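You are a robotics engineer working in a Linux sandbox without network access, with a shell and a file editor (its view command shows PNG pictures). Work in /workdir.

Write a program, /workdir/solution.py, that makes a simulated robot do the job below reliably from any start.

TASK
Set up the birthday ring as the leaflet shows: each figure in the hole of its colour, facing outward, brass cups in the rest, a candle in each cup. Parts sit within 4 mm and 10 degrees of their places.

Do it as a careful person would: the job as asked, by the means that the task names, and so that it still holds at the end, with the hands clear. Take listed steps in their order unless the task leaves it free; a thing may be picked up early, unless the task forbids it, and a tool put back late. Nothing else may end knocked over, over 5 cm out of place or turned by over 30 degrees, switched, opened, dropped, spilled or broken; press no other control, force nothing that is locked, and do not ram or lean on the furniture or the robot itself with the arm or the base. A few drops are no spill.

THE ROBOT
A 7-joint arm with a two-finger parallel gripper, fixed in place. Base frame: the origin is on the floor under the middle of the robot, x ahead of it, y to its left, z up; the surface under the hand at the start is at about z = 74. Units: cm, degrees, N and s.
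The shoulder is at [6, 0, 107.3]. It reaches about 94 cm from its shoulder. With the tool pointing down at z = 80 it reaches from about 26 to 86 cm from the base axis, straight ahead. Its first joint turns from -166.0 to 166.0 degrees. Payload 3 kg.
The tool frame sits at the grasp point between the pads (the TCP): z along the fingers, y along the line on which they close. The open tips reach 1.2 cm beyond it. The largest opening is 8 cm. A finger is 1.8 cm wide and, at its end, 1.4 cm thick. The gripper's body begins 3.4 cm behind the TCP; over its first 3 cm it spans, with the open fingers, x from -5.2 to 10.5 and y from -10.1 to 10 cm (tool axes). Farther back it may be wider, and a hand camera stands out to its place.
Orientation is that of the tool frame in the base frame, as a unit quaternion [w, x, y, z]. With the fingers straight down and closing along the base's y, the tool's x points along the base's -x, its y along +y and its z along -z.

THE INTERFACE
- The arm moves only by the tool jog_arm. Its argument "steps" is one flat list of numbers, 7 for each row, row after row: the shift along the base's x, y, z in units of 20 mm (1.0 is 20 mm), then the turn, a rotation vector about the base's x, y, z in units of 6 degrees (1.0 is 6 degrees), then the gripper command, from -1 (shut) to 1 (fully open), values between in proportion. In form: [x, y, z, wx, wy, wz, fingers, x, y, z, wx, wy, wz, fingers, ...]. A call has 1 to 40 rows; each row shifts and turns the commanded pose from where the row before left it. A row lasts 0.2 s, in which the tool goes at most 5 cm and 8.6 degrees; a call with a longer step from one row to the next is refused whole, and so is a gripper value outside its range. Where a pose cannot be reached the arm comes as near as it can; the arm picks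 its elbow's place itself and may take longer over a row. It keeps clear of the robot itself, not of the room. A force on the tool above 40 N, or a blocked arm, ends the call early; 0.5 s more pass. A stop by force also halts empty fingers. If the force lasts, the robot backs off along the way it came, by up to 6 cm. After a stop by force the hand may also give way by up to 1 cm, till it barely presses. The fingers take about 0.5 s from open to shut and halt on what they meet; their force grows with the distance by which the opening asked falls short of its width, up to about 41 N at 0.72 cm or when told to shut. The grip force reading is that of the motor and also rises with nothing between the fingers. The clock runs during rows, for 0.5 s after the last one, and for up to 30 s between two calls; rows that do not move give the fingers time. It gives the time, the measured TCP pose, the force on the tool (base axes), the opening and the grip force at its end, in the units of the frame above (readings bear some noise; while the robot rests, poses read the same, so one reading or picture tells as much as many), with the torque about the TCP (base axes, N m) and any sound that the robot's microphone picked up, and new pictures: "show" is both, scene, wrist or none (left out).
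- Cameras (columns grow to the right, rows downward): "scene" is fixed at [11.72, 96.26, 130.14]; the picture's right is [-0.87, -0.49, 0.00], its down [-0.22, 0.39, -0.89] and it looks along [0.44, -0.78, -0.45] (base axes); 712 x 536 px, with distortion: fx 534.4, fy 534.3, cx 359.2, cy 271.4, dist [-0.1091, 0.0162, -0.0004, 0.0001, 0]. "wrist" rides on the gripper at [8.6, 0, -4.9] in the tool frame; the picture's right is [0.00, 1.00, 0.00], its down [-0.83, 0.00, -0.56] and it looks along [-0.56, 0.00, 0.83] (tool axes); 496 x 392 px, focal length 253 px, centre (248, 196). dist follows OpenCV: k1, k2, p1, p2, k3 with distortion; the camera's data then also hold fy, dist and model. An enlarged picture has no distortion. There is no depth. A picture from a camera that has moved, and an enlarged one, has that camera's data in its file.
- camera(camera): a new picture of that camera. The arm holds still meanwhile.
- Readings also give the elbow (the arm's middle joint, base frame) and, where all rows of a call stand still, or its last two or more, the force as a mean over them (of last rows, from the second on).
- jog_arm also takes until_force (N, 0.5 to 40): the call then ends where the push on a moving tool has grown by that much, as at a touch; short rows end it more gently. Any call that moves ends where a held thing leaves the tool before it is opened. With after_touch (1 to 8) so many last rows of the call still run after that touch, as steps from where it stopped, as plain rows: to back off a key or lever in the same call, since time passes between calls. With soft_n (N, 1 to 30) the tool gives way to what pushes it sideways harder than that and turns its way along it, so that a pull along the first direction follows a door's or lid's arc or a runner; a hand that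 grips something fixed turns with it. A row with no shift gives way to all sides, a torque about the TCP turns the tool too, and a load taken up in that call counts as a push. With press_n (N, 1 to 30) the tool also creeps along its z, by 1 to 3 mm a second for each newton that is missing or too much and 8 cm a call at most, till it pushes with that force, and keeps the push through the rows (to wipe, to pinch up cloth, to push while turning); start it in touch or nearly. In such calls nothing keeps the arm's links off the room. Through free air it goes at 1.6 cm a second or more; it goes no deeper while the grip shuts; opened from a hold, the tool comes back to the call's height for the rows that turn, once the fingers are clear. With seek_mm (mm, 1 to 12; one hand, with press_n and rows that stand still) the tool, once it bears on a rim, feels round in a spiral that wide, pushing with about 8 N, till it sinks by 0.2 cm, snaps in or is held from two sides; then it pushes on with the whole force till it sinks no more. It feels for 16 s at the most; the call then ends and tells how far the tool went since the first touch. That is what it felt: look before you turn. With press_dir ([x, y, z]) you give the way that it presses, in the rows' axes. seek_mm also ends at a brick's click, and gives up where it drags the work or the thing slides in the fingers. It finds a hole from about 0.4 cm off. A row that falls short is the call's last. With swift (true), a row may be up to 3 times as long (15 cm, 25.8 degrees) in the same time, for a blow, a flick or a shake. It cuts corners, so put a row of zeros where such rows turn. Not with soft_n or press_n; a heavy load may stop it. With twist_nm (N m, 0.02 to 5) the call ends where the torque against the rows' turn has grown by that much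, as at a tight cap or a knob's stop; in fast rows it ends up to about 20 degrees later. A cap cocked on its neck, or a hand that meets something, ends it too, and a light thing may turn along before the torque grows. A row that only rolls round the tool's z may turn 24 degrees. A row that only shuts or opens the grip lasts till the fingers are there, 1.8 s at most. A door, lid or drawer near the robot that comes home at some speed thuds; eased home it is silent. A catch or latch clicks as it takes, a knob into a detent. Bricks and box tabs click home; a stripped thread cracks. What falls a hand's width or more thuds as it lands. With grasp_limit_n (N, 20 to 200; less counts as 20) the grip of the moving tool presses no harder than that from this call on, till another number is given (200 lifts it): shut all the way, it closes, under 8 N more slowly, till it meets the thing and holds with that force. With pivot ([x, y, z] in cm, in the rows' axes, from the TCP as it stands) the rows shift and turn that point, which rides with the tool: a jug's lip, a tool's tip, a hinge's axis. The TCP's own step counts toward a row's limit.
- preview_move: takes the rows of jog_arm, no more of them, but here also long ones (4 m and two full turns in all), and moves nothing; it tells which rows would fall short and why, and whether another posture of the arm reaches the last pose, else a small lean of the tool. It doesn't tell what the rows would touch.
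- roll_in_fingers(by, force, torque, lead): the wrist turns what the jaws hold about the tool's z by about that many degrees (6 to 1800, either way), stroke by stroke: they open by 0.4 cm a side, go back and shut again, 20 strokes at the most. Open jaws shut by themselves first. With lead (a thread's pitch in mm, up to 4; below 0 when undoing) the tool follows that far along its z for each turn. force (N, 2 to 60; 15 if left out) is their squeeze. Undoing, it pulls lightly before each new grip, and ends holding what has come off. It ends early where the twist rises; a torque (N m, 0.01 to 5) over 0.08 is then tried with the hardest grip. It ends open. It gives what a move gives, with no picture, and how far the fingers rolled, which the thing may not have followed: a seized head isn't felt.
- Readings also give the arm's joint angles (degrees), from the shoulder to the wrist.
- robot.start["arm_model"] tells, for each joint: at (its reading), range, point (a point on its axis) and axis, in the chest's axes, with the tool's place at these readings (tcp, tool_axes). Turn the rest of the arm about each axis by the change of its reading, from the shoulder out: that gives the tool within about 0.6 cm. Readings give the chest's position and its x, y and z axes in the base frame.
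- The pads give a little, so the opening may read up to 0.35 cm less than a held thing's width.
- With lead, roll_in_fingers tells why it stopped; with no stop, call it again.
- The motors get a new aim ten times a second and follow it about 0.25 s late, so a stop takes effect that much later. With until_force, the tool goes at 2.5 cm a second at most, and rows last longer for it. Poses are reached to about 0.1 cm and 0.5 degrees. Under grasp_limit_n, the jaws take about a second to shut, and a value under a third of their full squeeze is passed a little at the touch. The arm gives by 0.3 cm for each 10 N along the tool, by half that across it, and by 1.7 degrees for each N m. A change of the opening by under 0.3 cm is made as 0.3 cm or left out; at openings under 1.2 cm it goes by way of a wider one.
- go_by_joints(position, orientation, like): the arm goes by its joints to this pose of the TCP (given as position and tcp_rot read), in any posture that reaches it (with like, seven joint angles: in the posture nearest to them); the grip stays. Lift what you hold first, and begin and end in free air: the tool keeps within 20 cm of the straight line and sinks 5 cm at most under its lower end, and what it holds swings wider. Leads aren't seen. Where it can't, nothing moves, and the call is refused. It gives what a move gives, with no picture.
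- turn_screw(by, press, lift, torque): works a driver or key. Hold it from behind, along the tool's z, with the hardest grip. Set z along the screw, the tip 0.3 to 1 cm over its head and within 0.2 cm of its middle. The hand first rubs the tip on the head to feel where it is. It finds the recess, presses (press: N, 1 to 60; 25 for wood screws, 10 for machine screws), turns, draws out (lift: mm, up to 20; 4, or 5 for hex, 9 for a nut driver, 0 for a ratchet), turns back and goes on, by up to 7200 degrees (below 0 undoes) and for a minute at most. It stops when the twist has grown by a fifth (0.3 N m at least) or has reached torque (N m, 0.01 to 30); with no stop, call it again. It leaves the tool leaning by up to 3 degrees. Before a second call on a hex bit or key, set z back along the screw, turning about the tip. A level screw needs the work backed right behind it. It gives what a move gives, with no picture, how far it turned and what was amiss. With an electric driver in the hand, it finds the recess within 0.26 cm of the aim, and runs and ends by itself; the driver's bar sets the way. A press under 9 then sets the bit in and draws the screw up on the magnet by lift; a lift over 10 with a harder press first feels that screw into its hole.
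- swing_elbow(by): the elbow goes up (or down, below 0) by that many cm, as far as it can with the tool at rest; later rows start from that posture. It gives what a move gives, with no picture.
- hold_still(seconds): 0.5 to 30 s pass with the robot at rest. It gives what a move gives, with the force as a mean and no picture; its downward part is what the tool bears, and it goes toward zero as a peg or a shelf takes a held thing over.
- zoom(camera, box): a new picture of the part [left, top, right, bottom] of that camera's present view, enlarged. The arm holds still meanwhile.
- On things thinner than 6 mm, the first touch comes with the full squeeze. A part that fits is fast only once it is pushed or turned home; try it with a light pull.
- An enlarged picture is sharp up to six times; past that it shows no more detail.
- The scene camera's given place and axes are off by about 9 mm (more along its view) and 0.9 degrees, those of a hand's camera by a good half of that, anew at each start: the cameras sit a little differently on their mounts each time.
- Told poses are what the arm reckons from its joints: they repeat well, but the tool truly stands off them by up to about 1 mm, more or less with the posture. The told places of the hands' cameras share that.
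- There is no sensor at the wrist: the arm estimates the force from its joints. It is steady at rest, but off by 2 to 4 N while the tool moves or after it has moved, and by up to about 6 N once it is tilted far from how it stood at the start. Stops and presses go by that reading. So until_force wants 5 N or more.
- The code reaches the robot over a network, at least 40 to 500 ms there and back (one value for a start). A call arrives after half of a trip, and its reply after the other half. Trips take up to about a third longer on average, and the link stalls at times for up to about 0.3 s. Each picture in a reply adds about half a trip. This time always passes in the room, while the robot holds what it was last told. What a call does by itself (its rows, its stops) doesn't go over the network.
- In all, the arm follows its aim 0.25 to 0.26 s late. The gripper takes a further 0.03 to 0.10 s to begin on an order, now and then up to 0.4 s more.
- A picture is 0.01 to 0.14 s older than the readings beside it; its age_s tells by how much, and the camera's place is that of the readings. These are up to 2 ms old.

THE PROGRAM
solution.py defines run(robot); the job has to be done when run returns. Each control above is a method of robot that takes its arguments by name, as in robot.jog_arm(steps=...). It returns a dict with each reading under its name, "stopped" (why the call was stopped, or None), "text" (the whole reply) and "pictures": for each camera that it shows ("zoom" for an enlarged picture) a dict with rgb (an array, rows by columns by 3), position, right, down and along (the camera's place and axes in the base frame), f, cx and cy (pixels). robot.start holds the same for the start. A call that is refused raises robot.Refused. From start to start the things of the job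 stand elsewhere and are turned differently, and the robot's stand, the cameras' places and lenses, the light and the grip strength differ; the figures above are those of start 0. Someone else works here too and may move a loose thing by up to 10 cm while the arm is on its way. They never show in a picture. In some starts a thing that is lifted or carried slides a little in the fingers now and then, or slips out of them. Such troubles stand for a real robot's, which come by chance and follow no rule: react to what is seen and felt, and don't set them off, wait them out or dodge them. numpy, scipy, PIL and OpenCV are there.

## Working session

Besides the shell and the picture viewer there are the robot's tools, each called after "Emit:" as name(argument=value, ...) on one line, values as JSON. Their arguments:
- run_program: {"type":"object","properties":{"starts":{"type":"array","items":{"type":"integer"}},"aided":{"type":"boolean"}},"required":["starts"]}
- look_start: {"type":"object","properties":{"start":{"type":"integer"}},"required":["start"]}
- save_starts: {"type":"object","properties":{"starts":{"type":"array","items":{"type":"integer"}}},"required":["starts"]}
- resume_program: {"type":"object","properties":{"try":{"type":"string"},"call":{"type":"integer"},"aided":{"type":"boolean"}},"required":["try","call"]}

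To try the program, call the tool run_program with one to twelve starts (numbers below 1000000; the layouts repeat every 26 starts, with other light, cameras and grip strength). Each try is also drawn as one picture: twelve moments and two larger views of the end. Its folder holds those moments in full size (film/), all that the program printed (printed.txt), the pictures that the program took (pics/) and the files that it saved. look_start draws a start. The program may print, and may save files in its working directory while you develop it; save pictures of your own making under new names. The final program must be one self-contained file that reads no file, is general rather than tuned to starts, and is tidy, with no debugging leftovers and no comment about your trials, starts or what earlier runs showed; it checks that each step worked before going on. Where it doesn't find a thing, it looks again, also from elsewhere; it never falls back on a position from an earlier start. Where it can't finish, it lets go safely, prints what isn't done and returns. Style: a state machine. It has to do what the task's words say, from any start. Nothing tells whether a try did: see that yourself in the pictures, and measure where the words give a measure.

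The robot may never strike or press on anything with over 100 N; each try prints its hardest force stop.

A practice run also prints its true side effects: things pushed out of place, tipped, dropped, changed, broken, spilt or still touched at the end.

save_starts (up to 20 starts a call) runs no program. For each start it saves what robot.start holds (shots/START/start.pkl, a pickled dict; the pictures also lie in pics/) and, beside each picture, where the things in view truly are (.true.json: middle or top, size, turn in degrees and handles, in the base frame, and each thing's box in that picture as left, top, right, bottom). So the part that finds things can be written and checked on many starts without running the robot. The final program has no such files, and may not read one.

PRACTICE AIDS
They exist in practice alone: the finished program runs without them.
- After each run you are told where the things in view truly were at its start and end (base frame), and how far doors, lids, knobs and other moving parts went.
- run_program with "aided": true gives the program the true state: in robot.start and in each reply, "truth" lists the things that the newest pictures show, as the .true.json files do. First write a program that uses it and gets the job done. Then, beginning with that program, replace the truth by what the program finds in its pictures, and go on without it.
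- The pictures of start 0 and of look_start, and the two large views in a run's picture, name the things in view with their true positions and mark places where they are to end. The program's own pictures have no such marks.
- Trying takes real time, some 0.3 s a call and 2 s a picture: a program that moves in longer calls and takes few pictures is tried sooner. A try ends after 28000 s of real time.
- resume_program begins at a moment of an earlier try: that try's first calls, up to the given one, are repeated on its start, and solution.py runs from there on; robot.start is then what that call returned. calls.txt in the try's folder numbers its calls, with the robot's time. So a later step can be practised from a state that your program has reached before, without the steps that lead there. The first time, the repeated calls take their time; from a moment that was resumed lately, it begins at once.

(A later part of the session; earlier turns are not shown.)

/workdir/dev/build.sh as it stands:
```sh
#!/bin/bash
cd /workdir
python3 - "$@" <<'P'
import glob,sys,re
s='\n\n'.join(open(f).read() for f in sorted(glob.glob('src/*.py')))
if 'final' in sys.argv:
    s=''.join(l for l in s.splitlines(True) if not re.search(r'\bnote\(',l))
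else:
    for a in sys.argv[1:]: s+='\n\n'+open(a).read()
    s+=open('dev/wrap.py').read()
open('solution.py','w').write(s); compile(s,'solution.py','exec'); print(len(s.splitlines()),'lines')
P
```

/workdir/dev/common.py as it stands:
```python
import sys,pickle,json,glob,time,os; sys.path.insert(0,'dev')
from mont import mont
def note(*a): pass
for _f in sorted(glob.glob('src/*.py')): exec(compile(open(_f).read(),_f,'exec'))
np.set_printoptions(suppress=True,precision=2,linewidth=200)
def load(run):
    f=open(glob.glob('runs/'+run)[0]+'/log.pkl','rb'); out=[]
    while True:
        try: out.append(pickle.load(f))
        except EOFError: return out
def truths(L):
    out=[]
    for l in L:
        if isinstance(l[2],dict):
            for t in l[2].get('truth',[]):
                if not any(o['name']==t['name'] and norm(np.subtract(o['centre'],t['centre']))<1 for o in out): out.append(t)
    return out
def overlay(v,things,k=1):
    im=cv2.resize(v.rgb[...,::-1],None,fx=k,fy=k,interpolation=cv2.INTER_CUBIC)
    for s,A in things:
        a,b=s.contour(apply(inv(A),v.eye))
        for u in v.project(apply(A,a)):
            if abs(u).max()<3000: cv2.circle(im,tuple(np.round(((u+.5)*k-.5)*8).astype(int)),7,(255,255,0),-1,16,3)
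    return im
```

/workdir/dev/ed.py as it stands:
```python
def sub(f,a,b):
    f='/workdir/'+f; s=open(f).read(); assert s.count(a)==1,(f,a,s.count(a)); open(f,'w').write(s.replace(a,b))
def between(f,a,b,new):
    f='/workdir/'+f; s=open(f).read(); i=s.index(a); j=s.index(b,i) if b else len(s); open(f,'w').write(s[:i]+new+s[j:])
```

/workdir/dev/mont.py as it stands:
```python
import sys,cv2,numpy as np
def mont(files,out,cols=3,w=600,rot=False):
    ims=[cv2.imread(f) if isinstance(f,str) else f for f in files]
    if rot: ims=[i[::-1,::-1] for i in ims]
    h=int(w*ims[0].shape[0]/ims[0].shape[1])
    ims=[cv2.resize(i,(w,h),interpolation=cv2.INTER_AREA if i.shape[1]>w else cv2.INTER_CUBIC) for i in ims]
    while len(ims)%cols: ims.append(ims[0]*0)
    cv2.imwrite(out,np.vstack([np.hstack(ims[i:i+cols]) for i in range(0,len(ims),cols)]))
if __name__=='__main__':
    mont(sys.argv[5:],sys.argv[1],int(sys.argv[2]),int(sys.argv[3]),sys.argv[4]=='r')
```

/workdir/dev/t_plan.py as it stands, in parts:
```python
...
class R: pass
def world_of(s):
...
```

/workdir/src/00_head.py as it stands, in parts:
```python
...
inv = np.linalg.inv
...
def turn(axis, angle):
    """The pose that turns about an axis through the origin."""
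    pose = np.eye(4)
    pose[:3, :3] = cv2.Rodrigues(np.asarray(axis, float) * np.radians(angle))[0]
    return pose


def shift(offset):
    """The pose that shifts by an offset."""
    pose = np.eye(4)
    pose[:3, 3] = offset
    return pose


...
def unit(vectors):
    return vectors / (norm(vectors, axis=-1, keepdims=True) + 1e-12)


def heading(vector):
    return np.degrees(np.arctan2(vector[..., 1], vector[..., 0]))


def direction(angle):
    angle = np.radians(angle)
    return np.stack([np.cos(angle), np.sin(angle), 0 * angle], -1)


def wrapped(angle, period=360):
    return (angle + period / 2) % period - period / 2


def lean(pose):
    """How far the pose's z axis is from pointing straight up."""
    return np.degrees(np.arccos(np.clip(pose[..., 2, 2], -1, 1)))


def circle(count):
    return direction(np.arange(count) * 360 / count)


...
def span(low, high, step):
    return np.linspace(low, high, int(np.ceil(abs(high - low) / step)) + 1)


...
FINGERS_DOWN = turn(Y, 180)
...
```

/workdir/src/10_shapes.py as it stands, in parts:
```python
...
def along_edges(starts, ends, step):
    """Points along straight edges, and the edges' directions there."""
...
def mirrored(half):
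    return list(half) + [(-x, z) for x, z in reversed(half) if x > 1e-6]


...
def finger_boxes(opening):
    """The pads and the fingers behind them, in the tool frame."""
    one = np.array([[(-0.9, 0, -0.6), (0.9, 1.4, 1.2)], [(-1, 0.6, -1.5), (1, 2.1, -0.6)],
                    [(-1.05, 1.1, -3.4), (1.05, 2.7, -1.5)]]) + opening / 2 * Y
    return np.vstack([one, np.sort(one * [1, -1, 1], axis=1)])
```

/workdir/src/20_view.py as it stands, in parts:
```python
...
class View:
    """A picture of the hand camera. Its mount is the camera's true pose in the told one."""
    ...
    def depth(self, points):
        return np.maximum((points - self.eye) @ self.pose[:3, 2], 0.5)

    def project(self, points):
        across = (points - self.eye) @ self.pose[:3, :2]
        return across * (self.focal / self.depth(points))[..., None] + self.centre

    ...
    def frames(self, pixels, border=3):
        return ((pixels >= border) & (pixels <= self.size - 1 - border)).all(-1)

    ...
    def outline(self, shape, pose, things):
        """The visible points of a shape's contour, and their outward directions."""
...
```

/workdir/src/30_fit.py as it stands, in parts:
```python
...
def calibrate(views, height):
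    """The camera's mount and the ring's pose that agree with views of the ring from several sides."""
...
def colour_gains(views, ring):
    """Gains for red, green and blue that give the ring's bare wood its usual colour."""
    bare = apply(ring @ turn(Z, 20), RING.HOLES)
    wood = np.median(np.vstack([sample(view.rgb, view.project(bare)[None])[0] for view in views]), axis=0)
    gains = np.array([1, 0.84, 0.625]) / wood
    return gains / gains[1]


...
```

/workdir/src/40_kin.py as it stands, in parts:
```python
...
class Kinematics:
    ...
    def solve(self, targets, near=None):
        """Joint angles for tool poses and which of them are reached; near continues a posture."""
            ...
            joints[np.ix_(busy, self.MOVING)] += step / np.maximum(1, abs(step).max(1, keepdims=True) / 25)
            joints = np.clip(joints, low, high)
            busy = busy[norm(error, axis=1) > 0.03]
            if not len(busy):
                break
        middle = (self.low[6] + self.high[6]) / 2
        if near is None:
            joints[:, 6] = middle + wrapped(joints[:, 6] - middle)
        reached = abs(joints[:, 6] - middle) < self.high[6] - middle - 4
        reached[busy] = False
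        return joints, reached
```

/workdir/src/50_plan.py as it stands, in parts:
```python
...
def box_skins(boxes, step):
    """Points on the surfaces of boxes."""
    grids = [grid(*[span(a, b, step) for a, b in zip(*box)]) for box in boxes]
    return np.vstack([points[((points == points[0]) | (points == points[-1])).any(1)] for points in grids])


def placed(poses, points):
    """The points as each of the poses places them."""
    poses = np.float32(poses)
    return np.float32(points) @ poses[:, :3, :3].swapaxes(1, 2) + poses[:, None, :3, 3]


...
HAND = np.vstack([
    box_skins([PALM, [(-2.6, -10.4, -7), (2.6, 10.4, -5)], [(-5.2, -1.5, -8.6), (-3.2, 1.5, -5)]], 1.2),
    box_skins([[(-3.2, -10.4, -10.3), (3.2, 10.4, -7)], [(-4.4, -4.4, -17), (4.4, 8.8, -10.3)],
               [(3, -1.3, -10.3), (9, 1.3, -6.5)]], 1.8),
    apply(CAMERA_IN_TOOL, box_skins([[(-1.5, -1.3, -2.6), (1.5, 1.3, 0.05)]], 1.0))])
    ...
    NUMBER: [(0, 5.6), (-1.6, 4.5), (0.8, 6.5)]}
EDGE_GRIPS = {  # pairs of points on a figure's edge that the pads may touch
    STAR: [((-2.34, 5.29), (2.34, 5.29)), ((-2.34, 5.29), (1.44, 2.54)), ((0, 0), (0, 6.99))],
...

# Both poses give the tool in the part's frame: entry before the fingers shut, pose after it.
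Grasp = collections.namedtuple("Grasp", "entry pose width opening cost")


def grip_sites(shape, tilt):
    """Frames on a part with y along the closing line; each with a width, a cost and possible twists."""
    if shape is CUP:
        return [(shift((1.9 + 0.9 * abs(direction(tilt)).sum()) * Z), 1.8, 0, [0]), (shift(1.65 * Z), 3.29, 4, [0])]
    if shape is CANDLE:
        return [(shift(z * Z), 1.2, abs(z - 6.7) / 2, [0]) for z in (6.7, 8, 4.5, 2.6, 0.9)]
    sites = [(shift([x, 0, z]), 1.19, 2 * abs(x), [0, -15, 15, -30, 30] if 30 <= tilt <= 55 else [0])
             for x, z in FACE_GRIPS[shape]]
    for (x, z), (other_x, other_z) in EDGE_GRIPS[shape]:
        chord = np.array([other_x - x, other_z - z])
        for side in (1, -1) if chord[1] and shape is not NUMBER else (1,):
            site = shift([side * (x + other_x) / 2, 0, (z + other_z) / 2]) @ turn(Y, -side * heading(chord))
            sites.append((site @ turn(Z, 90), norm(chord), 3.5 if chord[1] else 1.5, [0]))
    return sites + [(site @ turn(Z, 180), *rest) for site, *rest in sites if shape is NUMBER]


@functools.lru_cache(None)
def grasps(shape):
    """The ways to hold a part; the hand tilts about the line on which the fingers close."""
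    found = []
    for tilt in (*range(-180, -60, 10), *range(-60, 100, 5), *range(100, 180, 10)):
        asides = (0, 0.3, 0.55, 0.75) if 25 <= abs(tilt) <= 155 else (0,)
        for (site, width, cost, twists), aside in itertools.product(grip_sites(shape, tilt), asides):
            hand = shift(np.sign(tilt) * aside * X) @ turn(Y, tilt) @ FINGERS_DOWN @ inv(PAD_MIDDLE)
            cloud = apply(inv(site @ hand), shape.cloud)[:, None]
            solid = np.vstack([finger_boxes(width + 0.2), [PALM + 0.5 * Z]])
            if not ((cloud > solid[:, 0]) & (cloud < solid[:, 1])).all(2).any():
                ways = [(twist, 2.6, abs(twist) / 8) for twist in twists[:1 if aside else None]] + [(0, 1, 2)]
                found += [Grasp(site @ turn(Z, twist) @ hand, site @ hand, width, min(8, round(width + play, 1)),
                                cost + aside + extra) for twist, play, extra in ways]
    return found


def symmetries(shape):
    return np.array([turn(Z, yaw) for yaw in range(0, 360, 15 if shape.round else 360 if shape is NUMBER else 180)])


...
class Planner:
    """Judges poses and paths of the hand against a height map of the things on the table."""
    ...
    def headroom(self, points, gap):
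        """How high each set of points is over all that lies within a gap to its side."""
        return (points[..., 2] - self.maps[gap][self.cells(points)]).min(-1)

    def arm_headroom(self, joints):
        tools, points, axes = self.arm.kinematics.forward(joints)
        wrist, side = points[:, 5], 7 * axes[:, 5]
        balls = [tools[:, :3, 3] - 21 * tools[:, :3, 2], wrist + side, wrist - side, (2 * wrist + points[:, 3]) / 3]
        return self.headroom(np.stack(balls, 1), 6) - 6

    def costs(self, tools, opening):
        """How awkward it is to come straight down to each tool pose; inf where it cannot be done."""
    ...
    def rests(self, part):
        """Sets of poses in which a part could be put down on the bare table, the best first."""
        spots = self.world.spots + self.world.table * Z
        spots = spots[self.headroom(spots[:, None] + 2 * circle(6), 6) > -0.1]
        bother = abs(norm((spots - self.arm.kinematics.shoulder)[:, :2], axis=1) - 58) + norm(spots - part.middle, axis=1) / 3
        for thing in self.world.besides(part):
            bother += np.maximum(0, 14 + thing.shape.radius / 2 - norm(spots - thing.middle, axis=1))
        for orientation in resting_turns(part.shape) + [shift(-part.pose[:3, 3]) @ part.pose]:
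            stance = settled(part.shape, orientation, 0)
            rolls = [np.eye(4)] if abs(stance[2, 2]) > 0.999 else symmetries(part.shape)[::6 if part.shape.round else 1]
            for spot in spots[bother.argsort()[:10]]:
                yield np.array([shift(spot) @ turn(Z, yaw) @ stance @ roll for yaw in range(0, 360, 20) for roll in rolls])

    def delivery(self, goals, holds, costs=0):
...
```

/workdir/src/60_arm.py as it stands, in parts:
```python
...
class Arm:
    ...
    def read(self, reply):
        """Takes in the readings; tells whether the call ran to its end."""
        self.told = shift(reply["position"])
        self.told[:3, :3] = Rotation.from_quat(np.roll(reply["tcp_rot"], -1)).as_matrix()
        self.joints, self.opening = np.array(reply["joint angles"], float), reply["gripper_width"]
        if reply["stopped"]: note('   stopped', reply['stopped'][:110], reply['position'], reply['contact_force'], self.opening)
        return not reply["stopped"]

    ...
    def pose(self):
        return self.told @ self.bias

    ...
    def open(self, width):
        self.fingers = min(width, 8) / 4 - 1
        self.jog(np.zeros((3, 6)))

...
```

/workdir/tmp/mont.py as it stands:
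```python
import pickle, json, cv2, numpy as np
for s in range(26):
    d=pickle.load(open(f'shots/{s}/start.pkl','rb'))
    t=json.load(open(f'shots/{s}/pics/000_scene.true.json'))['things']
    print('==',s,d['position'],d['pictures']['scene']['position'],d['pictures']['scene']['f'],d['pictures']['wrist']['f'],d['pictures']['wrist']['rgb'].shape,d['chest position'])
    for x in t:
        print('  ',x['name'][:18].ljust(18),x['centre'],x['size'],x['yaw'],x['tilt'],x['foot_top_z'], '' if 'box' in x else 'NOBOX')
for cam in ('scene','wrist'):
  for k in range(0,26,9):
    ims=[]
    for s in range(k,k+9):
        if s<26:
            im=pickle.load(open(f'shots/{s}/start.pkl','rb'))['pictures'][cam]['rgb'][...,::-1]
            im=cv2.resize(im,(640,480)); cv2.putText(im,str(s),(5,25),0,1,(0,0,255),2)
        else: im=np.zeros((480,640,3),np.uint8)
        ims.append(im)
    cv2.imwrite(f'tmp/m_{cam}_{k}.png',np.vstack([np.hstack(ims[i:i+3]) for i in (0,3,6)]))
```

```bash
cd /workdir && python3 - <<'E'
exec(open('/workdir/dev/ed.py').read())
P='src/50_plan.py'
between(P,'EDGE_GRIPS =','\n# Both poses','')
sub(P,'''def grip_sites(shape, tilt):''','''@functools.lru_cache(None)
def chords(shape):
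    """Lines across a figure at whose ends the pads would not slide off: slope, middle and length."""
    rims = [np.array(points) for points in (shape.outline, mirrored(FOOT))]
    border = np.vstack([along_edges(rim, np.roll(rim, -1, 0), 0.04)[0] for rim in rims]) - [0, 5]
    offsets, found = span(-3.5, 3.5, 0.1), []
    for slope in range(0, 180, 10):
        axes = direction(np.array([slope, slope + 90]))[:, :2]
        along, across = axes @ border.T
        wide, narrow = (np.array([np.where(abs(across - offsets[:, None]) < half, side * along, empty).max(1)
                                  for side in (1, -1)]) for half, empty in ((1.1, -10), (0.15, -20)))
        steepness = (wide - narrow).max(0)
        best = (steepness + 0.05 * abs(offsets)).argmin()
        if steepness[best] < 0.4 and 2 < wide[:, best].sum() < 7.1:
            x, z = np.array([(wide[0, best] - wide[1, best]) / 2, offsets[best]]) @ axes + [0, 5]
            found.append((slope, [x, 0, z], wide[:, best].sum()))
    return found


def grip_sites(shape, tilt):''')
between(P,"    for (x, z), (other_x","    return sites + [",'''    for slope, middle, length in chords(shape):
        if slope == 0 or 35 <= abs(tilt) <= 140:
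            levelling = 7 * np.sign(tilt) * direction(slope)[1]  # a lying figure slopes down to its top
            sites.append((shift(middle) @ turn(Y, -slope) @ turn(Z, 90 + levelling), length, 3.5 if slope else 1.5, [0]))
''')
sub(P,"min(8, round(width + play, 1))","min(8, round(2 * (width + play)) / 2)")
sub(P,"[(0, 1, 2)]","[(0, 1.2, 2)]")
sub('src/40_kin.py',"self.high[6] - middle - 4","self.high[6] - middle")
sub(P,'''                yield np.array([shift(spot) @ turn(Z, yaw) @ stance @ roll for yaw in range(0, 360, 20) for roll in rolls])
''','''                poses = np.array([shift(spot) @ turn(Z, yaw) @ stance for yaw in range(0, 360, 20)])
                if 5 < lean(stance) < 175:  # only so that it can be stood up from there
                    hand = turn(Z, heading(-stance[:3, 2])) @ shift(1.8 * Z) @ turn(Y, -22) @ FINGERS_DOWN
                    poses = poses[self.costs(poses @ inv(stance) @ hand, 7) < 3]
                if len(poses):
                    yield (poses[:, None] @ rolls).reshape(-1, 4, 4)
''')
E
python3 -c "
exec(open('dev/common.py').read())
for s in FIGURES:
    t=time.time(); print(s.name,len(grasps(s)),round(time.time()-t,1),*['%d:%.1f,%.1f,%.1f'%(a,m[0],m[2],l) for a,m,l in chords(s) if a<=90 or s is NUMBER])
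"
export OMP_NUM_THREADS=1; export N=5; (python3 dev/t_plan.py 0 12 13 17 > tmp/p1.txt 2>&1 & timeout 550 python3 dev/t_plan.py 18 20 21 23 24 > tmp/p2.txt 2>&1; wait); cat tmp/p1.txt tmp/p2.txt
```

```text
star 5244 0.5 0:0.0,5.2,4.7 10:-0.1,2.9,2.8 20:0.1,2.4,3.1 30:-1.1,6.1,2.9 40:-1.2,6.1,2.9 50:-1.0,5.9,2.9 60:0.7,2.7,6.2 70:0.6,2.7,6.0 80:-0.4,3.5,7.0 90:-0.0,3.5,7.0
tree 3970 0.4 0:-0.0,4.9,3.3 10:-0.1,5.1,3.4 20:0.5,2.2,3.7 30:-0.4,4.0,4.4 40:-0.5,4.3,4.7 50:-0.4,4.5,5.0 60:-0.9,5.2,5.5
heart 5102 0.5 0:0.0,5.0,4.8 10:0.0,5.2,4.7 20:0.0,5.1,4.6 30:0.1,5.1,4.5 40:-0.0,5.0,4.5 50:-0.1,4.8,4.7 60:0.7,3.0,6.8 70:0.2,3.3,6.8 80:0.2,3.2,6.8 90:0.8,3.2,6.5
toadstool 5342 0.5 0:-0.0,4.2,4.7 10:-0.0,4.4,4.7 20:-0.2,4.7,4.6 30:-0.4,5.0,4.4 40:-0.6,5.2,4.2 50:-0.7,5.2,3.9 60:0.5,2.9,6.3 70:0.2,3.1,6.5 80:-0.2,3.2,6.5 90:-0.0,3.2,6.4
number 8342 0.9 0:-0.5,4.4,4.2 10:-0.5,3.8,4.3 20:-0.8,4.7,4.3 30:0.2,1.1,2.8 40:0.1,2.7,4.3 50:-0.9,5.6,5.7 60:0.5,2.1,4.9 70:-1.0,5.7,5.5 110:1.0,5.7,4.9 120:0.5,5.5,4.9 130:0.1,4.9,4.8 140:0.1,4.9,4.3 150:-0.1,4.5,4.1 160:-0.5,3.9,4.3 170:-0.5,3.9,4.3
0 21s st(1.2 g3.8 50>50 c4.5,2.0 REST0) tr(3.7 g3.5 1>1 c0.6,0.1 REST96)(3.3 g2.2 26>70 c1.6,3.0 REST0) he(4.8 g1.5 30>30 c1.3,1.7) to nu(4.2 g2.0 25>25 c1.1,4.1)
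12 17s st(1.2 g1.9 30>30 c2.6,2.3) tr(1.2 g0.8 35>35 c2.8,1.7) he to nu(4.2 g1.8 11>11 c0.5,0.7 REST96)(4.2 g2.0 21>75 c1.2,6.3 REST0)
13 14s st tr he(4.5 g3.8 1>1 c0.2,0.2 REST98)(4.8 g2.0 23>75 c1.5,3.1) to nu
17 5s st tr he(4.7 g4.2 48>51 c3.0,4.5) to FAIL the hand cannot get at the toadstool nu
18 10s st(4.7 g1.5 25>25 c1.1,1.5) tr he FAIL the hand cannot get at the heart to nu
20 16s st(4.7 g2.0 22>75 c1.2,3.2 REST0)(4.7 g1.5 20>20 c1.0,1.7) tr(1.2 g0.8 45>45 c5.4,2.0) he(1.2 g4.0 25>25 c1.2,3.3) to nu
21 14s st(7.0 g3.8 1>1 c0.3,0.1 REST97)(4.7 g2.0 17>80 c1.9,3.8) tr he to nu
23 7s st tr he(1.2 g3.2 40>40 c7.3,2.5) to nu(4.2 g2.0 25>25 c1.2,2.1)
24 10s st tr(3.3 g2.2 51>45 c3.0,3.0 REST0) he to nu(4.2 g2.0 25>25 c1.6,1.6)
```

```bash
cd /workdir && python3 - <<'E'
exec(open('/workdir/dev/ed.py').read())
P='src/50_plan.py'
sub(P,"steepness + 0.05 * abs(offsets)","steepness + 0.01 * abs(offsets - 0.3)")
sub(P,"found.append((slope, [x, 0, z], wide[:, best].sum()))","""cost = 2.5 + 5 * steepness[best] + np.hypot(x, z - 4.8) if slope else 1.5
            found.append((slope, [x, 0, z], wide[:, best].sum(), cost))""")
sub(P,"slope, middle and length.","slope, middle, length and cost.")
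sub(P,"slope, middle, length in chords","slope, middle, length, cost in chords")
sub(P,"length, 3.5 if slope else 1.5, [0]","length, cost, [0]")
E
cat > /tmp/a.py <<'E'
__name__='x'
exec(open('dev/t_plan.py').read())
s=18
w=world_of(s); rb=R(); rb.start=pickle.load(open(f'shots/{s}/start.pkl','rb')); arm=Arm(rb)
print([t for t in w.T if 'heart' in t['name']])
p=[p for p in w.parts if p.shape.name=='heart'][0]; pl=Planner(arm,w,*w.parts)
G=grasps(HEART); T=np.array([p.pose@S@g.entry for g in G for S in symmetries(HEART)]); q,ok=arm.kinematics.solve(T)
hh=pl.headroom(placed(T,HAND),.5); ah=pl.arm_headroom(q); n=0
for i in np.flatnonzero(ok&(placed(T,HAND)[...,2].min(1)>74.5)):
    g=G[i//2]; F=placed(T[i:i+1],box_skins(finger_boxes(g.opening),.6))
    if F[...,2].min()>74.1 and n<14: n+=1; print('%.1f %.1f %.1f tilt %.0f'%(g.width,g.opening,g.cost,180-lean(T[i])),pl.headroom(F,.25),hh[i:i+1],ah[i:i+1],q[i].round())
E
python3 /tmp/a.py
```

```text
[{'name': 'wooden heart', 'centre': [65.1, 65.1, 75.0], 'size': [4.8, 2.5, 6.6], 'yaw': 155.0, 'tilt': 98, 'foot_top_z': [73.4, 76.7]}]
```

```bash
cd /workdir && cat >> /tmp/a.py <<'E'
print(arm.kinematics.shoulder, arm.kinematics.low, arm.kinematics.high)
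rad=unit((p.middle-arm.kinematics.shoulder)*[1,1,0])
good=np.array([placed(T[i:i+1],box_skins(finger_boxes(G[i//2].opening),.6))[...,2].min()>74.1 for i in range(len(T))])&(placed(T,HAND)[...,2].min(1)>74.5)
for d in (0,.3,.6,1,2):
    q,ok=arm.kinematics.solve(shift(-d*rad)@T); print(d,ok.sum(),(ok&good).sum())
    for i in np.flatnonzero(ok&good)[:3]: print('   %.1f tilt %.0f lean dir %.0f'%(G[i//2].width,180-lean(T[i]),wrapped(heading(T[i,:3,2])-heading(rad))),q[i].round(),(T[i,:3,3]-arm.kinematics.shoulder)@rad,T[i,2,3])
print([(a,round(l,1)) for a,m,l,c in chords(HEART)])
E
python3 /tmp/a.py | tail -22 | sed 's/np.float64//g'
```

```text
[{'name': 'wooden heart', 'centre': [65.1, 65.1, 75.0], 'size': [4.8, 2.5, 6.6], 'yaw': 155.0, 'tilt': 98, 'foot_top_z': [73.4, 76.7]}]
[  6.01  -0.01 107.31] [-160.  -95. -160.   31. -160.    8. -205.] [160.  95. 160. 170. 160. 175. 115.]
0 0 0
0.3 0 0
0.6 16 8
   6.8 tilt 46 lean dir -44 [ 52.  87.   0.  31. -54.  41. -97.] 87.39848649662876 76.01737906562253
   6.8 tilt 46 lean dir -44 [ 52.  87.   0.  31. -54.  41. -97.] 87.39848649662876 76.01737906562253
   6.8 tilt 51 lean dir -44 [ 52.  86.   0.  35. -64.  40. -88.] 87.37394917308322 75.79823169343945
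1 90 32
   6.8 tilt 41 lean dir -44 [  52.   86.    0.   32.  -47.   42. -103.] 87.40081562797965 75.83590473605017
   6.8 tilt 41 lean dir -44 [  52.   86.    0.   32.  -47.   42. -103.] 87.40081562797965 75.83590473605017
   6.8 tilt 41 lean dir -44 [  52.   86.    0.   33.  -47.   42. -103.] 87.41251480765494 76.03542397872289
2 214 64
   6.8 tilt 31 lean dir -44 [  51.   84.    0.   33.  -32.   45. -114.] 87.43200745047731 75.86670867670026
   6.8 tilt 31 lean dir -44 [  51.   84.    0.   33.  -32.   45. -114.] 87.43200745047731 75.86670867670026
   6.8 tilt 31 lean dir -44 [  51.   84.    0.   34.  -33.   45. -114.] 87.44370663015262 76.06622791937296
[(0, (4.8)), (10, (4.7)), (20, (4.6)), (30, (4.5)), (40, (4.5)), (50, (4.7)), (60, (6.8)), (70, (6.8)), (80, (6.8)), (90, (6.5)), (100, (6.8)), (110, (6.8)), (120, (6.8)), (130, (4.7)), (140, (4.6)), (150, (4.5)), (160, (4.6)), (170, (4.7))]
```

```bash
cd /workdir && python3 - <<'E'
exec(open('/workdir/dev/ed.py').read())
P='src/50_plan.py'
sub(P,"    for slope, middle, length, cost in chords(shape):","""    sites += [(shift(z * Z) @ turn(Z, 90), width, 6, [0]) for z, width in ((0.1, 1.67), (1.2, 2.49))]  # peg, collar
    for slope, middle, length, cost in chords(shape):""")
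E
export OMP_NUM_THREADS=1; N=5 python3 dev/t_plan.py 18; dev/build.sh
cat > dev/n.sh <<'E'
#!/bin/bash
# compact notes of a run
grep -v -e '\] -- ' -e '\] spot' -e 'passed' /workdir/runs/$1/notes.txt | sed -e 's/  */ /g' -e 's/\[ /[/g' -e 's/ \]/]/g' -e 's/stopped stopped in row/STOP/' -e 's/the force on the tool changed by as much as was asked[^[]*/force /' -e 's/it sank and bears again[^[]*/sank /' | cut -c1-170
E
chmod +x dev/n.sh
```

```text
18 14s st(4.7 g1.5 25>25 c1.1,1.5) tr he(1.7 g6.8 32>32 c2.5,2.4 REST98)(4.7 g3.7 48>51 c2.9,4.3) to nu
1525 lines
```

Emit:
run_program(starts=[3], aided=true)

```text
start 3: the program ran to its end; ended at 1348 s after 716 calls; force stops 0; side effects: none; picture: runs/009_start3/film.png
truly, at the start (base frame, cm): birthday ring middle [52.9, 45.8, 75.0], turned -44.0 degrees; wooden number middle [22.8, 39.5, 77.9], turned -59.0 degrees; wooden tree middle [46.5, 65.2, 77.9], turned -71.0 degrees; wooden toadstool middle [30.4, 77.5, 77.2], turned -45.0 degrees; wooden heart middle [17.7, 71.1, 77.3], turned -47.0 degrees; wooden star middle [36.1, 33.0, 77.5], turned 170.0 degrees; brass cup middle [41.0, 26.0, 75.6], turned -154.0 degrees; beeswax candle middle [66.2, 31.8, 79.0], turned -45.0 degrees; brass cup middle [69.6, 35.4, 75.6], turned 115.0 degrees; beeswax candle middle [70.3, 27.7, 79.0], turned -45.0 degrees; brass cup middle [41.0, 17.7, 75.6], turned 9.0 degrees; beeswax candle middle [74.4, 23.6, 79.0], turned -45.0 degrees; brass cup middle [84.9, 16.2, 75.6], turned 40.0 degrees; beeswax candle middle [78.5, 19.5, 79.0], turned -45.0 degrees; candle block middle [69.7, 23.0, 75.0], turned -45.0 degrees; figure block middle [27.5, 62.9, 75.0], turned -35.0 degrees
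truly, at the end (base frame, cm): birthday ring middle [52.9, 45.8, 75.0], turned -44.0 degrees; wooden number middle [45.5, 38.9, 78.5], turned -44.0 degrees; wooden tree middle [61.9, 50.2, 78.5], turned 116.0 degrees; wooden toadstool middle [58.7, 37.7, 77.8], turned -144.0 degrees; wooden heart middle [44.6, 51.4, 77.9], turned -124.0 degrees; wooden star middle [57.0, 55.0, 78.1], turned 156.0 degrees; brass cup middle [41.0, 26.0, 75.6], turned -154.0 degrees; beeswax candle middle [62.9, -4.2, 78.5], turned -81.0 degrees; brass cup middle [69.6, 35.4, 75.6], turned 115.0 degrees; beeswax candle middle [70.3, 27.7, 79.0], turned -45.0 degrees; brass cup middle [41.0, 17.7, 75.6], turned 9.0 degrees; beeswax candle middle [74.4, 23.6, 79.0], turned -45.0 degrees; brass cup middle [84.9, 16.2, 75.6], turned 40.0 degrees; beeswax candle middle [78.5, 19.5, 79.0], turned -45.0 degrees; leaflet middle [67.5, 69.4, 87.3], turned -51.0 degrees; candle block middle [69.7, 23.0, 75.0], turned -45.0 degrees
check: the heart does not sit well
check: the heart does not sit well
check: the number does not sit well
check: the number does not sit well
check: the number did not stay where it was let go
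approach: the cup is not as it was seen before
approach: the cup is not as it was seen before
approach: the cup is not as it was seen before
approach: the cup is not as it was seen before
approach: the cup is not as it was seen before
approach: the cup is not as it was seen before
approach: the cup is not as it was seen before
approach: the cup is not as it was seen before
approach: the cup is not as it was seen before
approach: the cup is not as it was seen before
approach: the cup is not as it was seen before
approach: the cup is not as it was seen before
approach: the cup is not as it was seen before
approach: the cup is not as it was seen before
approach: the cup is not as it was seen before
approach: the cup is not as it was seen before
approach: the cup is not as it was seen before
approach: the cup is not as it was seen before
approach: the cup is not as it was seen before
approach: the cup is not as it was seen before
approach: the cup is not as it was seen before
approach: the cup is not as it was seen before
approach: the cup is not as it was seen before
approach: the cup is not as it was seen before
approach: the cup is not as it was seen before
approach: the cup is not as it was seen before
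approach: the cup is not as it was seen before
approach: the cup is not as it was seen before
approach: the cup is not as it was seen before
approach: the cup is not as it was seen before
approach: the cup is not as it was seen before
Not done: cup at hole 2, cup at hole 4, cup at hole 7, cup at hole 9, candle at hole 2, candle at hole 4, candle at hole 7, candle at hole 9
```

```bash
cd /workdir; dev/n.sh 009_start3 | head -150 | cut -c1-130; tail -1 runs/009_start3/notes.txt
```

```text
[13] calibration 5 [-0.17 -0.1 0.32 0.14 -0.16 0.07 52.85 45.86 76.01 -133.89] 0.07 0.24
[35] leaflet [60.1 63.61 39.08] 0.21
[35] block [105.35 -1.64] [19.8 15.56] 45.0
[35] block [69.48 23.24] [12.02 22.27] 45.0
[35] block [27.29 62.96] [12.87 22.23] 55.3
[35] found star 0.97 [36.02 33.08 77.52] 0.24 170.48 False
[35] found tree 0.97 [46.42 65.33 77.86] 0.38 108.46 False
[35] found heart 0.97 [17.59 71.1 77.27] 0.66 133.04 False
[35] found toadstool 0.97 [30.2 77.5 77.2] 0.35 133.49 False
[35] found number 0.94 [22.76 39.51 77.89] 0.29 -59.43 False
[35] found candle 0.97 [70.21 27.86 78.93] 0.22 0.94 False
[35] found candle 0.87 [74.27 23.79 78.93] 0.72 4.17 False
[35] found candle 0.87 [78.35 19.65 78.91] 0.1 0.69 False
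[35] found candle 0.83 [66.07 31.94 78.94] 0.4 -1.53 False
[35] found cup 0.97 [40.94 17.74 75.75] 179.72 -0.43 False
[35] found cup 0.96 [69.49 35.48 75.58] 0.16 -0.77 False
[35] found cup 0.93 [41. 26.08 75.7] 179.74 -10.94 False
[35] found cup 0.9 [84.81 16.36 75.5] 0.3 -0.05 False
[35] plan star [36.02 33.08 77.52] 0.24 [1.19 4. 0.] tilt 10.08 10.0 True
[39] pre 0.94 [0.05 -0.05 -0.01 -0.3 -0.19 -0.12]
[40] at grip [-0.01 0.01 0.01 -0.15 -0.37 -0.1]
[41] width 1.18 1.19
[42] goal True [56.9 55.01 74.61] 0.0 9.61
[47] hold 0.91 [-0.05 -0.02 -0.05 0. -1.03 -0.03]
[47] ring 0.98 [-0. -0. -0.03 -0. -0. -0.04]
[47] align [-0.02 -0.07 -2.47 0.27 0.7 -0.33]
[49] hold 0.93 [-0.01 -0. 0.01 0.01 0.03 0.03]
[49] ring 0.88 [-0. 0. 0. 0. -0. 0.04]
[49] align [-0.03 0. -0.05 0.05 0.01 0.22]
[50] STOP 11: force [56.97, 54.94, 79.44] [0.3, -0.1, 0.0] 1.18
[50] insert -0.05 [0.04 0.02 -0.05 -0.05 -0.01 -0.22]
[53] ring 0.93 [-0.04 0.01 0.04 0. -0. 0.08]
[53] check 0.91 [0.07 0.91]
[53] plan tree [46.42 65.33 77.86] 0.38 [1.19 4. 0.] tilt 4.78 5.0 True
[59] pre 1.0 [0.08 -0.08 0.01 -0.15 0.44 0.45]
[60] at grip [0.06 -0.02 0.06 0.32 -0.01 -0.15]
[61] width 1.18 1.19
[62] goal True [61.78 50.29 74.62] 0.0 4.7
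[67] hold 0.96 [-0.05 0. 0. -0.27 -0.63 -0.01]
[67] ring 0.98 [0.02 0. 0. -0. 0. -0.15]
[67] align [-0.01 -0.12 -2.43 0.75 0.47 0.21]
[69] hold 0.97 [-0.01 -0. 0.01 0.05 -0.22 -0.1]
[69] ring 0.83 [0.01 -0.01 -0.02 -0. 0. 0.08]
[69] align [-0.09 -0.01 0.09 0.05 0.09 -0.31]
[70] STOP 10: force [61.83, 50.18, 80.12] [-0.4, 0.1, 0.2] 1.18
[70] insert -0.09 [0. -0. -0.09 -0.06 -0.06 -0.26]
[73] ring 0.98 [0.02 0.03 0.05 -0. 0. 0.09]
[73] check 0.8 [0.21 3.16]
[73] plan heart [17.59 71.1 77.27] 0.66 [1.19 4. 0.] tilt 0.66 0.0 True
[80] pre 0.97 [0.14 -0.07 -0.02 -0.36 0.13 0.36]
[81] at grip [0.01 -0.01 -0.04 0.04 0.41 -0.41]
[82] width 1.18 1.19
[83] goal True [44.54 51.46 74.65] 0.0 0.41
[87] hold 0.96 [-0.02 -0.01 0.05 -0.38 -0.14 0.03]
[87] ring 0.94 [0.04 -0.07 -0.07 -0. 0. -0.15]
[87] align [0.06 -0.17 -2.4 -0.16 -0.17 -0.48]
[89] hold 0.97 [0. -0. 0.01 -0.02 0.33 0.17]
[89] ring 1.0 [-0. -0.01 -0. -0. 0. 0.04]
[89] align [0.01 -0.02 0.03 0.09 -0.37 0.24]
[90] STOP 11: force [44.52, 51.33, 79.69] [0.3, 0.1, 0.6] 1.18
[90] insert -0.04 [0.01 0.02 -0.04 0.18 -0.13 -0.24]
[93] ring 1.0 [-0.03 0.01 0.05 -0. 0. 0.03]
[93] check 0.85 [0.29 7.06]
[93] TROUBLE the heart does not sit well
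[101] found heart 0.88 [44.57 51.51 77.48] 0.17 55.0 False
[101] plan heart [44.57 51.51 77.48] 0.17 [1.19 4. 0.] tilt 0.17 0.0 True
[105] pre 0.95 [0.26 0.26 0.07 0.17 -0.08 0.73]
[106] at grip [-0. 0.02 -0.06 0.09 -0.38 0.13]
[107] width 1.18 1.19
[108] goal True [44.55 51.4 74.63] 0.0 0.38
[112] hold 0.97 [0.36 0. -0.23 -0.08 0.01 -0.22]
[112] ring 0.96 [0.04 0.01 -0.01 0. 0. -0.07]
[112] align [0.22 0.21 -2.61 0.03 -0.3 -0.34]
[114] hold 0.96 [0.02 -0. -0.02 0.06 -0.11 -0.06]
[114] ring 1.0 [0.01 -0.01 -0.03 -0. 0. 0.02]
[114] align [0.06 0.03 -0.07 -0.17 0.22 0.11]
[115] STOP 11: force [44.81, 51.72, 79.34] [0.1, -0.2, 1.0] 1.18
[115] insert -0.04 [0.02 0.01 -0.04 0.17 -0.22 -0.11]
[118] ring 1.0 [-0.04 -0.02 0.02 -0. 0. 0.04]
[118] check 0.81 [0.31 6.53]
[118] TROUBLE the heart does not sit well
[126] found heart 0.87 [44.6 51.5 77.48] 0.18 55.02 False
[126] plan heart [44.6 51.5 77.48] 0.18 [1.19 4. 0.] tilt 14.86 15.0 True
[130] pre 0.9 [0.19 0.17 0.04 0.03 0.02 0.82]
[131] at grip [-0. 0.01 0.07 -0.05 -0.03 -0.]
[132] width 1.18 1.19
[133] goal True [44.56 51.38 74.61] 0.0 15.02
[137] hold 0.98 [0.33 -0.02 -0.2 -0.01 -0.42 -0.06]
[137] ring 0.93 [0.01 0.03 -0.02 -0. -0. -0.01]
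[137] align [0.12 0.15 -2.66 -0.35 0.12 0.11]
[139] hold 0.93 [0.02 0. -0.02 -0.04 -0.25 0.02]
[139] ring 1.0 [0. -0.01 0. 0. 0. -0.03]
[139] align [-0.03 0.06 -0.05 -0.49 0.19 -0.37]
[140] STOP 11: force [44.76, 51.74, 79.47] [-0.7, -0.2, -0.1] 1.18
[140] insert 0.01 [-0.01 0.03 0.01 -0.23 0.06 -0.06]
[143] ring 1.0 [-0.01 0. 0.05 -0. 0. 0.18]
[143] check 0.78 [0.04 0.23]
[143] plan toadstool [30.2 77.5 77.2] 0.35 [4.74 7.5 1.5] tilt 10.3 10.0 True
[149] pre 1.0 [0.12 -0.05 -0.02 0.02 -0.16 1.89]
[150] at grip [0.02 0.04 -0.1 0.08 -0.16 0.13]
[151] width 4.66 4.74
[152] goal True [58.78 37.77 74.64] 0.0 10.16
[157] hold 0.99 [-0.01 -0.04 0.06 0.09 -0.24 0.27]
[157] ring 0.93 [-0.11 0.03 -0.04 -0. 0. -0.07]
[157] align [-0.02 -0.16 -2.39 0.14 -0.02 0.1]
[159] hold 0.96 [0. -0. -0. 0.07 0.11 -0.18]
[159] ring 1.0 [0. 0.01 0.01 -0. 0. 0.05]
[159] align [-0.11 -0.01 -0.02 0.14 -0.16 -0.03]
[160] STOP 11: force [58.62, 37.71, 79.04] [-0.1, 0.6, -0.4] 4.66
[160] insert -0.03 [-0.01 -0.08 -0.03 0.03 -0.3 -0.03]
[163] ring 0.97 [0.02 -0.06 -0.08 -0. -0. 0.]
[163] check 0.86 [0.06 3.27]
[163] plan number [22.77 39.43 77.9] 0.44 [1.19 4. 0.] tilt 5.25 5.0 True
[168] pre 0.88 [0.07 0.07 0. 0.67 0.18 0.65]
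[169] at grip [-0.02 0.03 0.01 -0.16 0.01 -0.12]
[170] width 1.18 1.19
[171] goal True [45.86 38.59 74.53] 0.01 5.13
[174] hold 0.94 [-0.02 -0. 0.01 -0.33 -0.49 -0.11]
[174] ring 1.0 [0.1 0.05 0.09 -0. 0. -0.15]
[174] align [-0. 0.02 -2.33 -0.08 -0.78 -0.46]
[176] hold 0.85 [0.02 0. -0.01 -0.01 0.19 0.01]
[176] ring 1.0 [0.02 -0.01 0.02 0. 0. 0.02]
[176] align [0.08 -0.02 0.02 0.25 0.31 0.29]
[177] STOP 11: force [45.83, 38.65, 80.49] [0.1, 0.5, 0.3] 1.18
[177] insert -0.05 [-0.03 0.03 -0.05 0.22 -0. 0.08]
[180] ring 1.0 [-0. -0.02 0.02 -0. 0. -0.01]
[180] check 0.78 [0.38 6.59]
[180] TROUBLE the number does not sit well
[188] found number 0.94 [45.57 39.08 78.14] 0.73 -44.21 False
[188] plan number [45.57 39.08 78.14] 0.73 [1.19 4. 0.] tilt 0.73 0.0 True
[192] pre 1.0 [-0.09 0.07 0.15 -0.18 -0.3 1.48]
[193] at grip [0.05 0.01 0.06 0.03 0.22 -0.35]
[194] width 1.18 1.19
[195] goal True [45.96 38.63 74.66] 0.01 0.23
[199] hold 0.99 [0.17 -0.04 -0.21 0.01 -0.81 0.11]
[199] ring 1.0 [-0.02 0.03 -0.03 -0. 0. -0.01]
[199] align [-0.17 0.02 -2.63 -0.5 -0.69 0.11]
[201] hold 0.94 [0.05 0. -0.05 -0.02 0.09 -0.07]
[201] ring 1.0 [0.03 0.01 -0.01 0. 0. 0.02]
[201] align [-0.08 0.09 -0.06 -0.17 0.03 0.09]
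[202] STOP 11: force [45.7, 38.83, 80.26] [0.6, 0.5, 1.3] 1.18
[202] insert -0.08 [-0.03 0.09 -0.08 -0.13 -0.15 0.16]
[205] ring 1.0 [-0. -0. 0.03 -0. 0. 0.01]
[205] check 0.76 [0.4 6.05]
[205] TROUBLE the number does not sit well
[213] found number 0.84 [45.54 39.14 78.12] 0.66 -44.18 False
[213] plan number [45.54 39.14 78.12] 0.66 [1.19 4. 0.] tilt 0.66 0.0 True
[217] pre 0.82 [-0.02 -0.04 0.24 0.37 0.09 0.36]
[218] at grip [0.04 0.04 0.01 0.14 -0.29 0.16]
[219] width 1.18 1.19
[716] real 1377.28 cpu 130.86
```

```bash
cd /workdir && dev/n.sh 009_start3 | sed -n '158,190p' | cut -c1-130; dev/n.sh 009_start3 | grep -A14 'plan candle' | cut -c1-130|head -24; cat >> dev/common.py <<'E'
import re
def calib(run):
    """mount, gains, ring of a run, and the log indexed by call number"""
    L=[l for l in load(run) if not isinstance(l[2],str)]
    txt=open(glob.glob('runs/'+run)[0]+'/notes.txt').read()
    a=int(re.findall(r'\[(\d+)\] -- calibrate',txt)[-1]); b=int(re.findall(r'\[(\d+)\] calibration',txt)[-1])
    vs=[View(l[2]['pictures']['zoom'],np.eye(4),np.ones(3),8) for l in L[a+1:b+1] if l[0]=='zoom']
    m,ring=calibrate(vs,76.06); g=colour_gains(vs,ring)
    def view(n):
        w=[l[2]['gripper_width'] for l in L[:n] if 'gripper_width' in l[2]][-1]
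        return View(L[n][2]['pictures']['zoom'],m,g,w)
    return L,view,ring
def zooms(L,a,b): return [i for i in range(a,min(b+1,len(L))) if L[i][0]=='zoom']
def crop(v,p,r=3,size=160,things=()):
    c=v.project(np.array(p,float)); s=size/(2*r*v.focal/v.depth(np.array(p,float)))
    im=cv2.warpAffine(np.ascontiguousarray(v.rgb[...,::-1]),np.c_[np.eye(2)*s,size/2-c*s],(size,size),flags=cv2.INTER_CUBIC)
    for sh,A in things:
        for u in v.project(v.outline(sh,A,())[0]): cv2.circle(im,tuple(np.round(((u-c)*s+size/2)*8).astype(int)),7,(255,255,0),-1,16,3)
    return im
E
cat > /tmp/a.py <<'E'
exec(open('dev/common.py').read())
L,view,ring=calib('009_start3'); vs=[view(i) for i in zooms(L,14,35)+zooms(L,232,262)]
ims=[]
for p in ([41,26,75.6],[41,17.7,75.6],[69.6,35.4,75.6],[84.9,16.2,75.6]):
    row=[crop(v,p) for v in vs if v.frames(v.project(np.array(p)),12)][:8]; ims+=row+[row[0]*0]*(8-len(row))
mont(ims,'tmp/a.png',8,160)
E
python3 /tmp/a.py
```

```text
[227] STOP 11: force [45.97, 38.47, 80.34] [0.2, 0.5, 0.5] 1.18
[227] insert -0.02 [-0.02 -0.02 -0.02 -0.17 -0.16 -0.21]
[230] ring 0.97 [-0.03 0.02 0.03 -0. 0. -0.02]
[230] check 0.56 [0.43 9.15]
[230] TROUBLE the number did not stay where it was let go
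[238] found number 0.89 [45.55 39.03 78.12] 0.71 -44.58 False
[238] plan number [45.55 39.03 78.12] 0.71 [1.19 4. 0.] tilt 14.49 15.0 True
[242] pre 0.92 [-0.12 0.05 0.09 -0.2 -0.17 0.01]
[243] at grip [0.03 -0.09 -0.04 -0.15 -0.04 0.31]
[244] width 1.18 1.19
[245] goal True [45.86 38.69 74.63] 0.01 15.13
[249] hold 0.97 [0.28 -0.04 -0.21 0.1 -0.75 -0.24]
[249] ring 0.99 [0.06 -0.06 -0.02 0. -0. 0.06]
[249] align [-0.13 0. -2.68 -0.55 -0.55 -0.11]
[251] hold 0.85 [0.02 0. -0.03 0.07 0.04 -0.22]
[251] ring 1.0 [0.03 0. -0.01 0. 0. -0.05]
[251] align [-0.06 -0.03 0.01 -0.18 0.09 -0.36]
[252] STOP 11: force [45.65, 38.77, 80.14] [0.0, -0.6, 1.0] 1.18
[252] insert -0.02 [-0.02 0.03 -0.02 -0.22 0.06 0.04]
[255] ring 1.0 [0.01 0.01 0.07 -0. 0. 0.18]
[255] check 0.9 [0.08 0.64]
[255] plan cup [69.49 35.48 75.58] 0.16 [1.8 4.5 0.] tilt 9.95 10.0 True
[262] pre nan [0. 0. 0. 0. 0. 0.]
[262] TROUBLE the cup is not as it was seen before
[270] found cup 1.0 [69.51 35.5 75.62] 179.91 0.14 False
[270] plan candle [66.09 31.9 78.88] 0.24 [1.2 4. 0.] tilt 0.24 0.0 False
[274] pre 0.97 [0.09 -0.03 0. 0.06 -0.1 -3.15]
[275] at grip [0.02 0.02 0.05 0. 0.2 -0.08]
[276] width 1.11 1.2
[277] goal False [62.85 -4.14 73.95] 0.0 0.2
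[281] hold 1.0 [-0.03 -0.03 0.01 -0.46 -0.16 -0.01]
[281] align [-0. -0.17 -3.81 -0.57 -0.07 -0.07]
[283] hold 1.0 [0. 0. -0. -0. 0.02 0.]
[270] plan candle [66.09 31.9 78.88] 0.24 [1.2 4. 0.] tilt 0.24 0.0 False
[274] pre 0.97 [0.09 -0.03 0. 0.06 -0.1 -3.15]
[275] at grip [0.02 0.02 0.05 0. 0.2 -0.08]
[276] width 1.11 1.2
[277] goal False [62.85 -4.14 73.95] 0.0 0.2
[281] hold 1.0 [-0.03 -0.03 0.01 -0.46 -0.16 -0.01]
[281] align [-0. -0.17 -3.81 -0.57 -0.07 -0.07]
[283] hold 1.0 [0. 0. -0. -0. 0.02 0.]
[283] align [-0.04 -0.04 0.09 0.38 0.19 -0.08]
[287] check 0.98 [41.46 0.16]
[287] plan cup [69.51 35.5 75.62] 179.91 [3.29 6. 4.] tilt 10.0 170.0 False
[294] pre 0.54 [-0.06 -0.14 0.07 0.47 0.59 -43.79]
[294] TROUBLE the cup is not as it was seen before
[303] found cup 1.0 [69.52 35.53 75.63] 179.89 0.0 False
[303] plan cup [69.52 35.53 75.63] 179.89 [3.29 6. 4.] tilt 10.06 170.0 False
```

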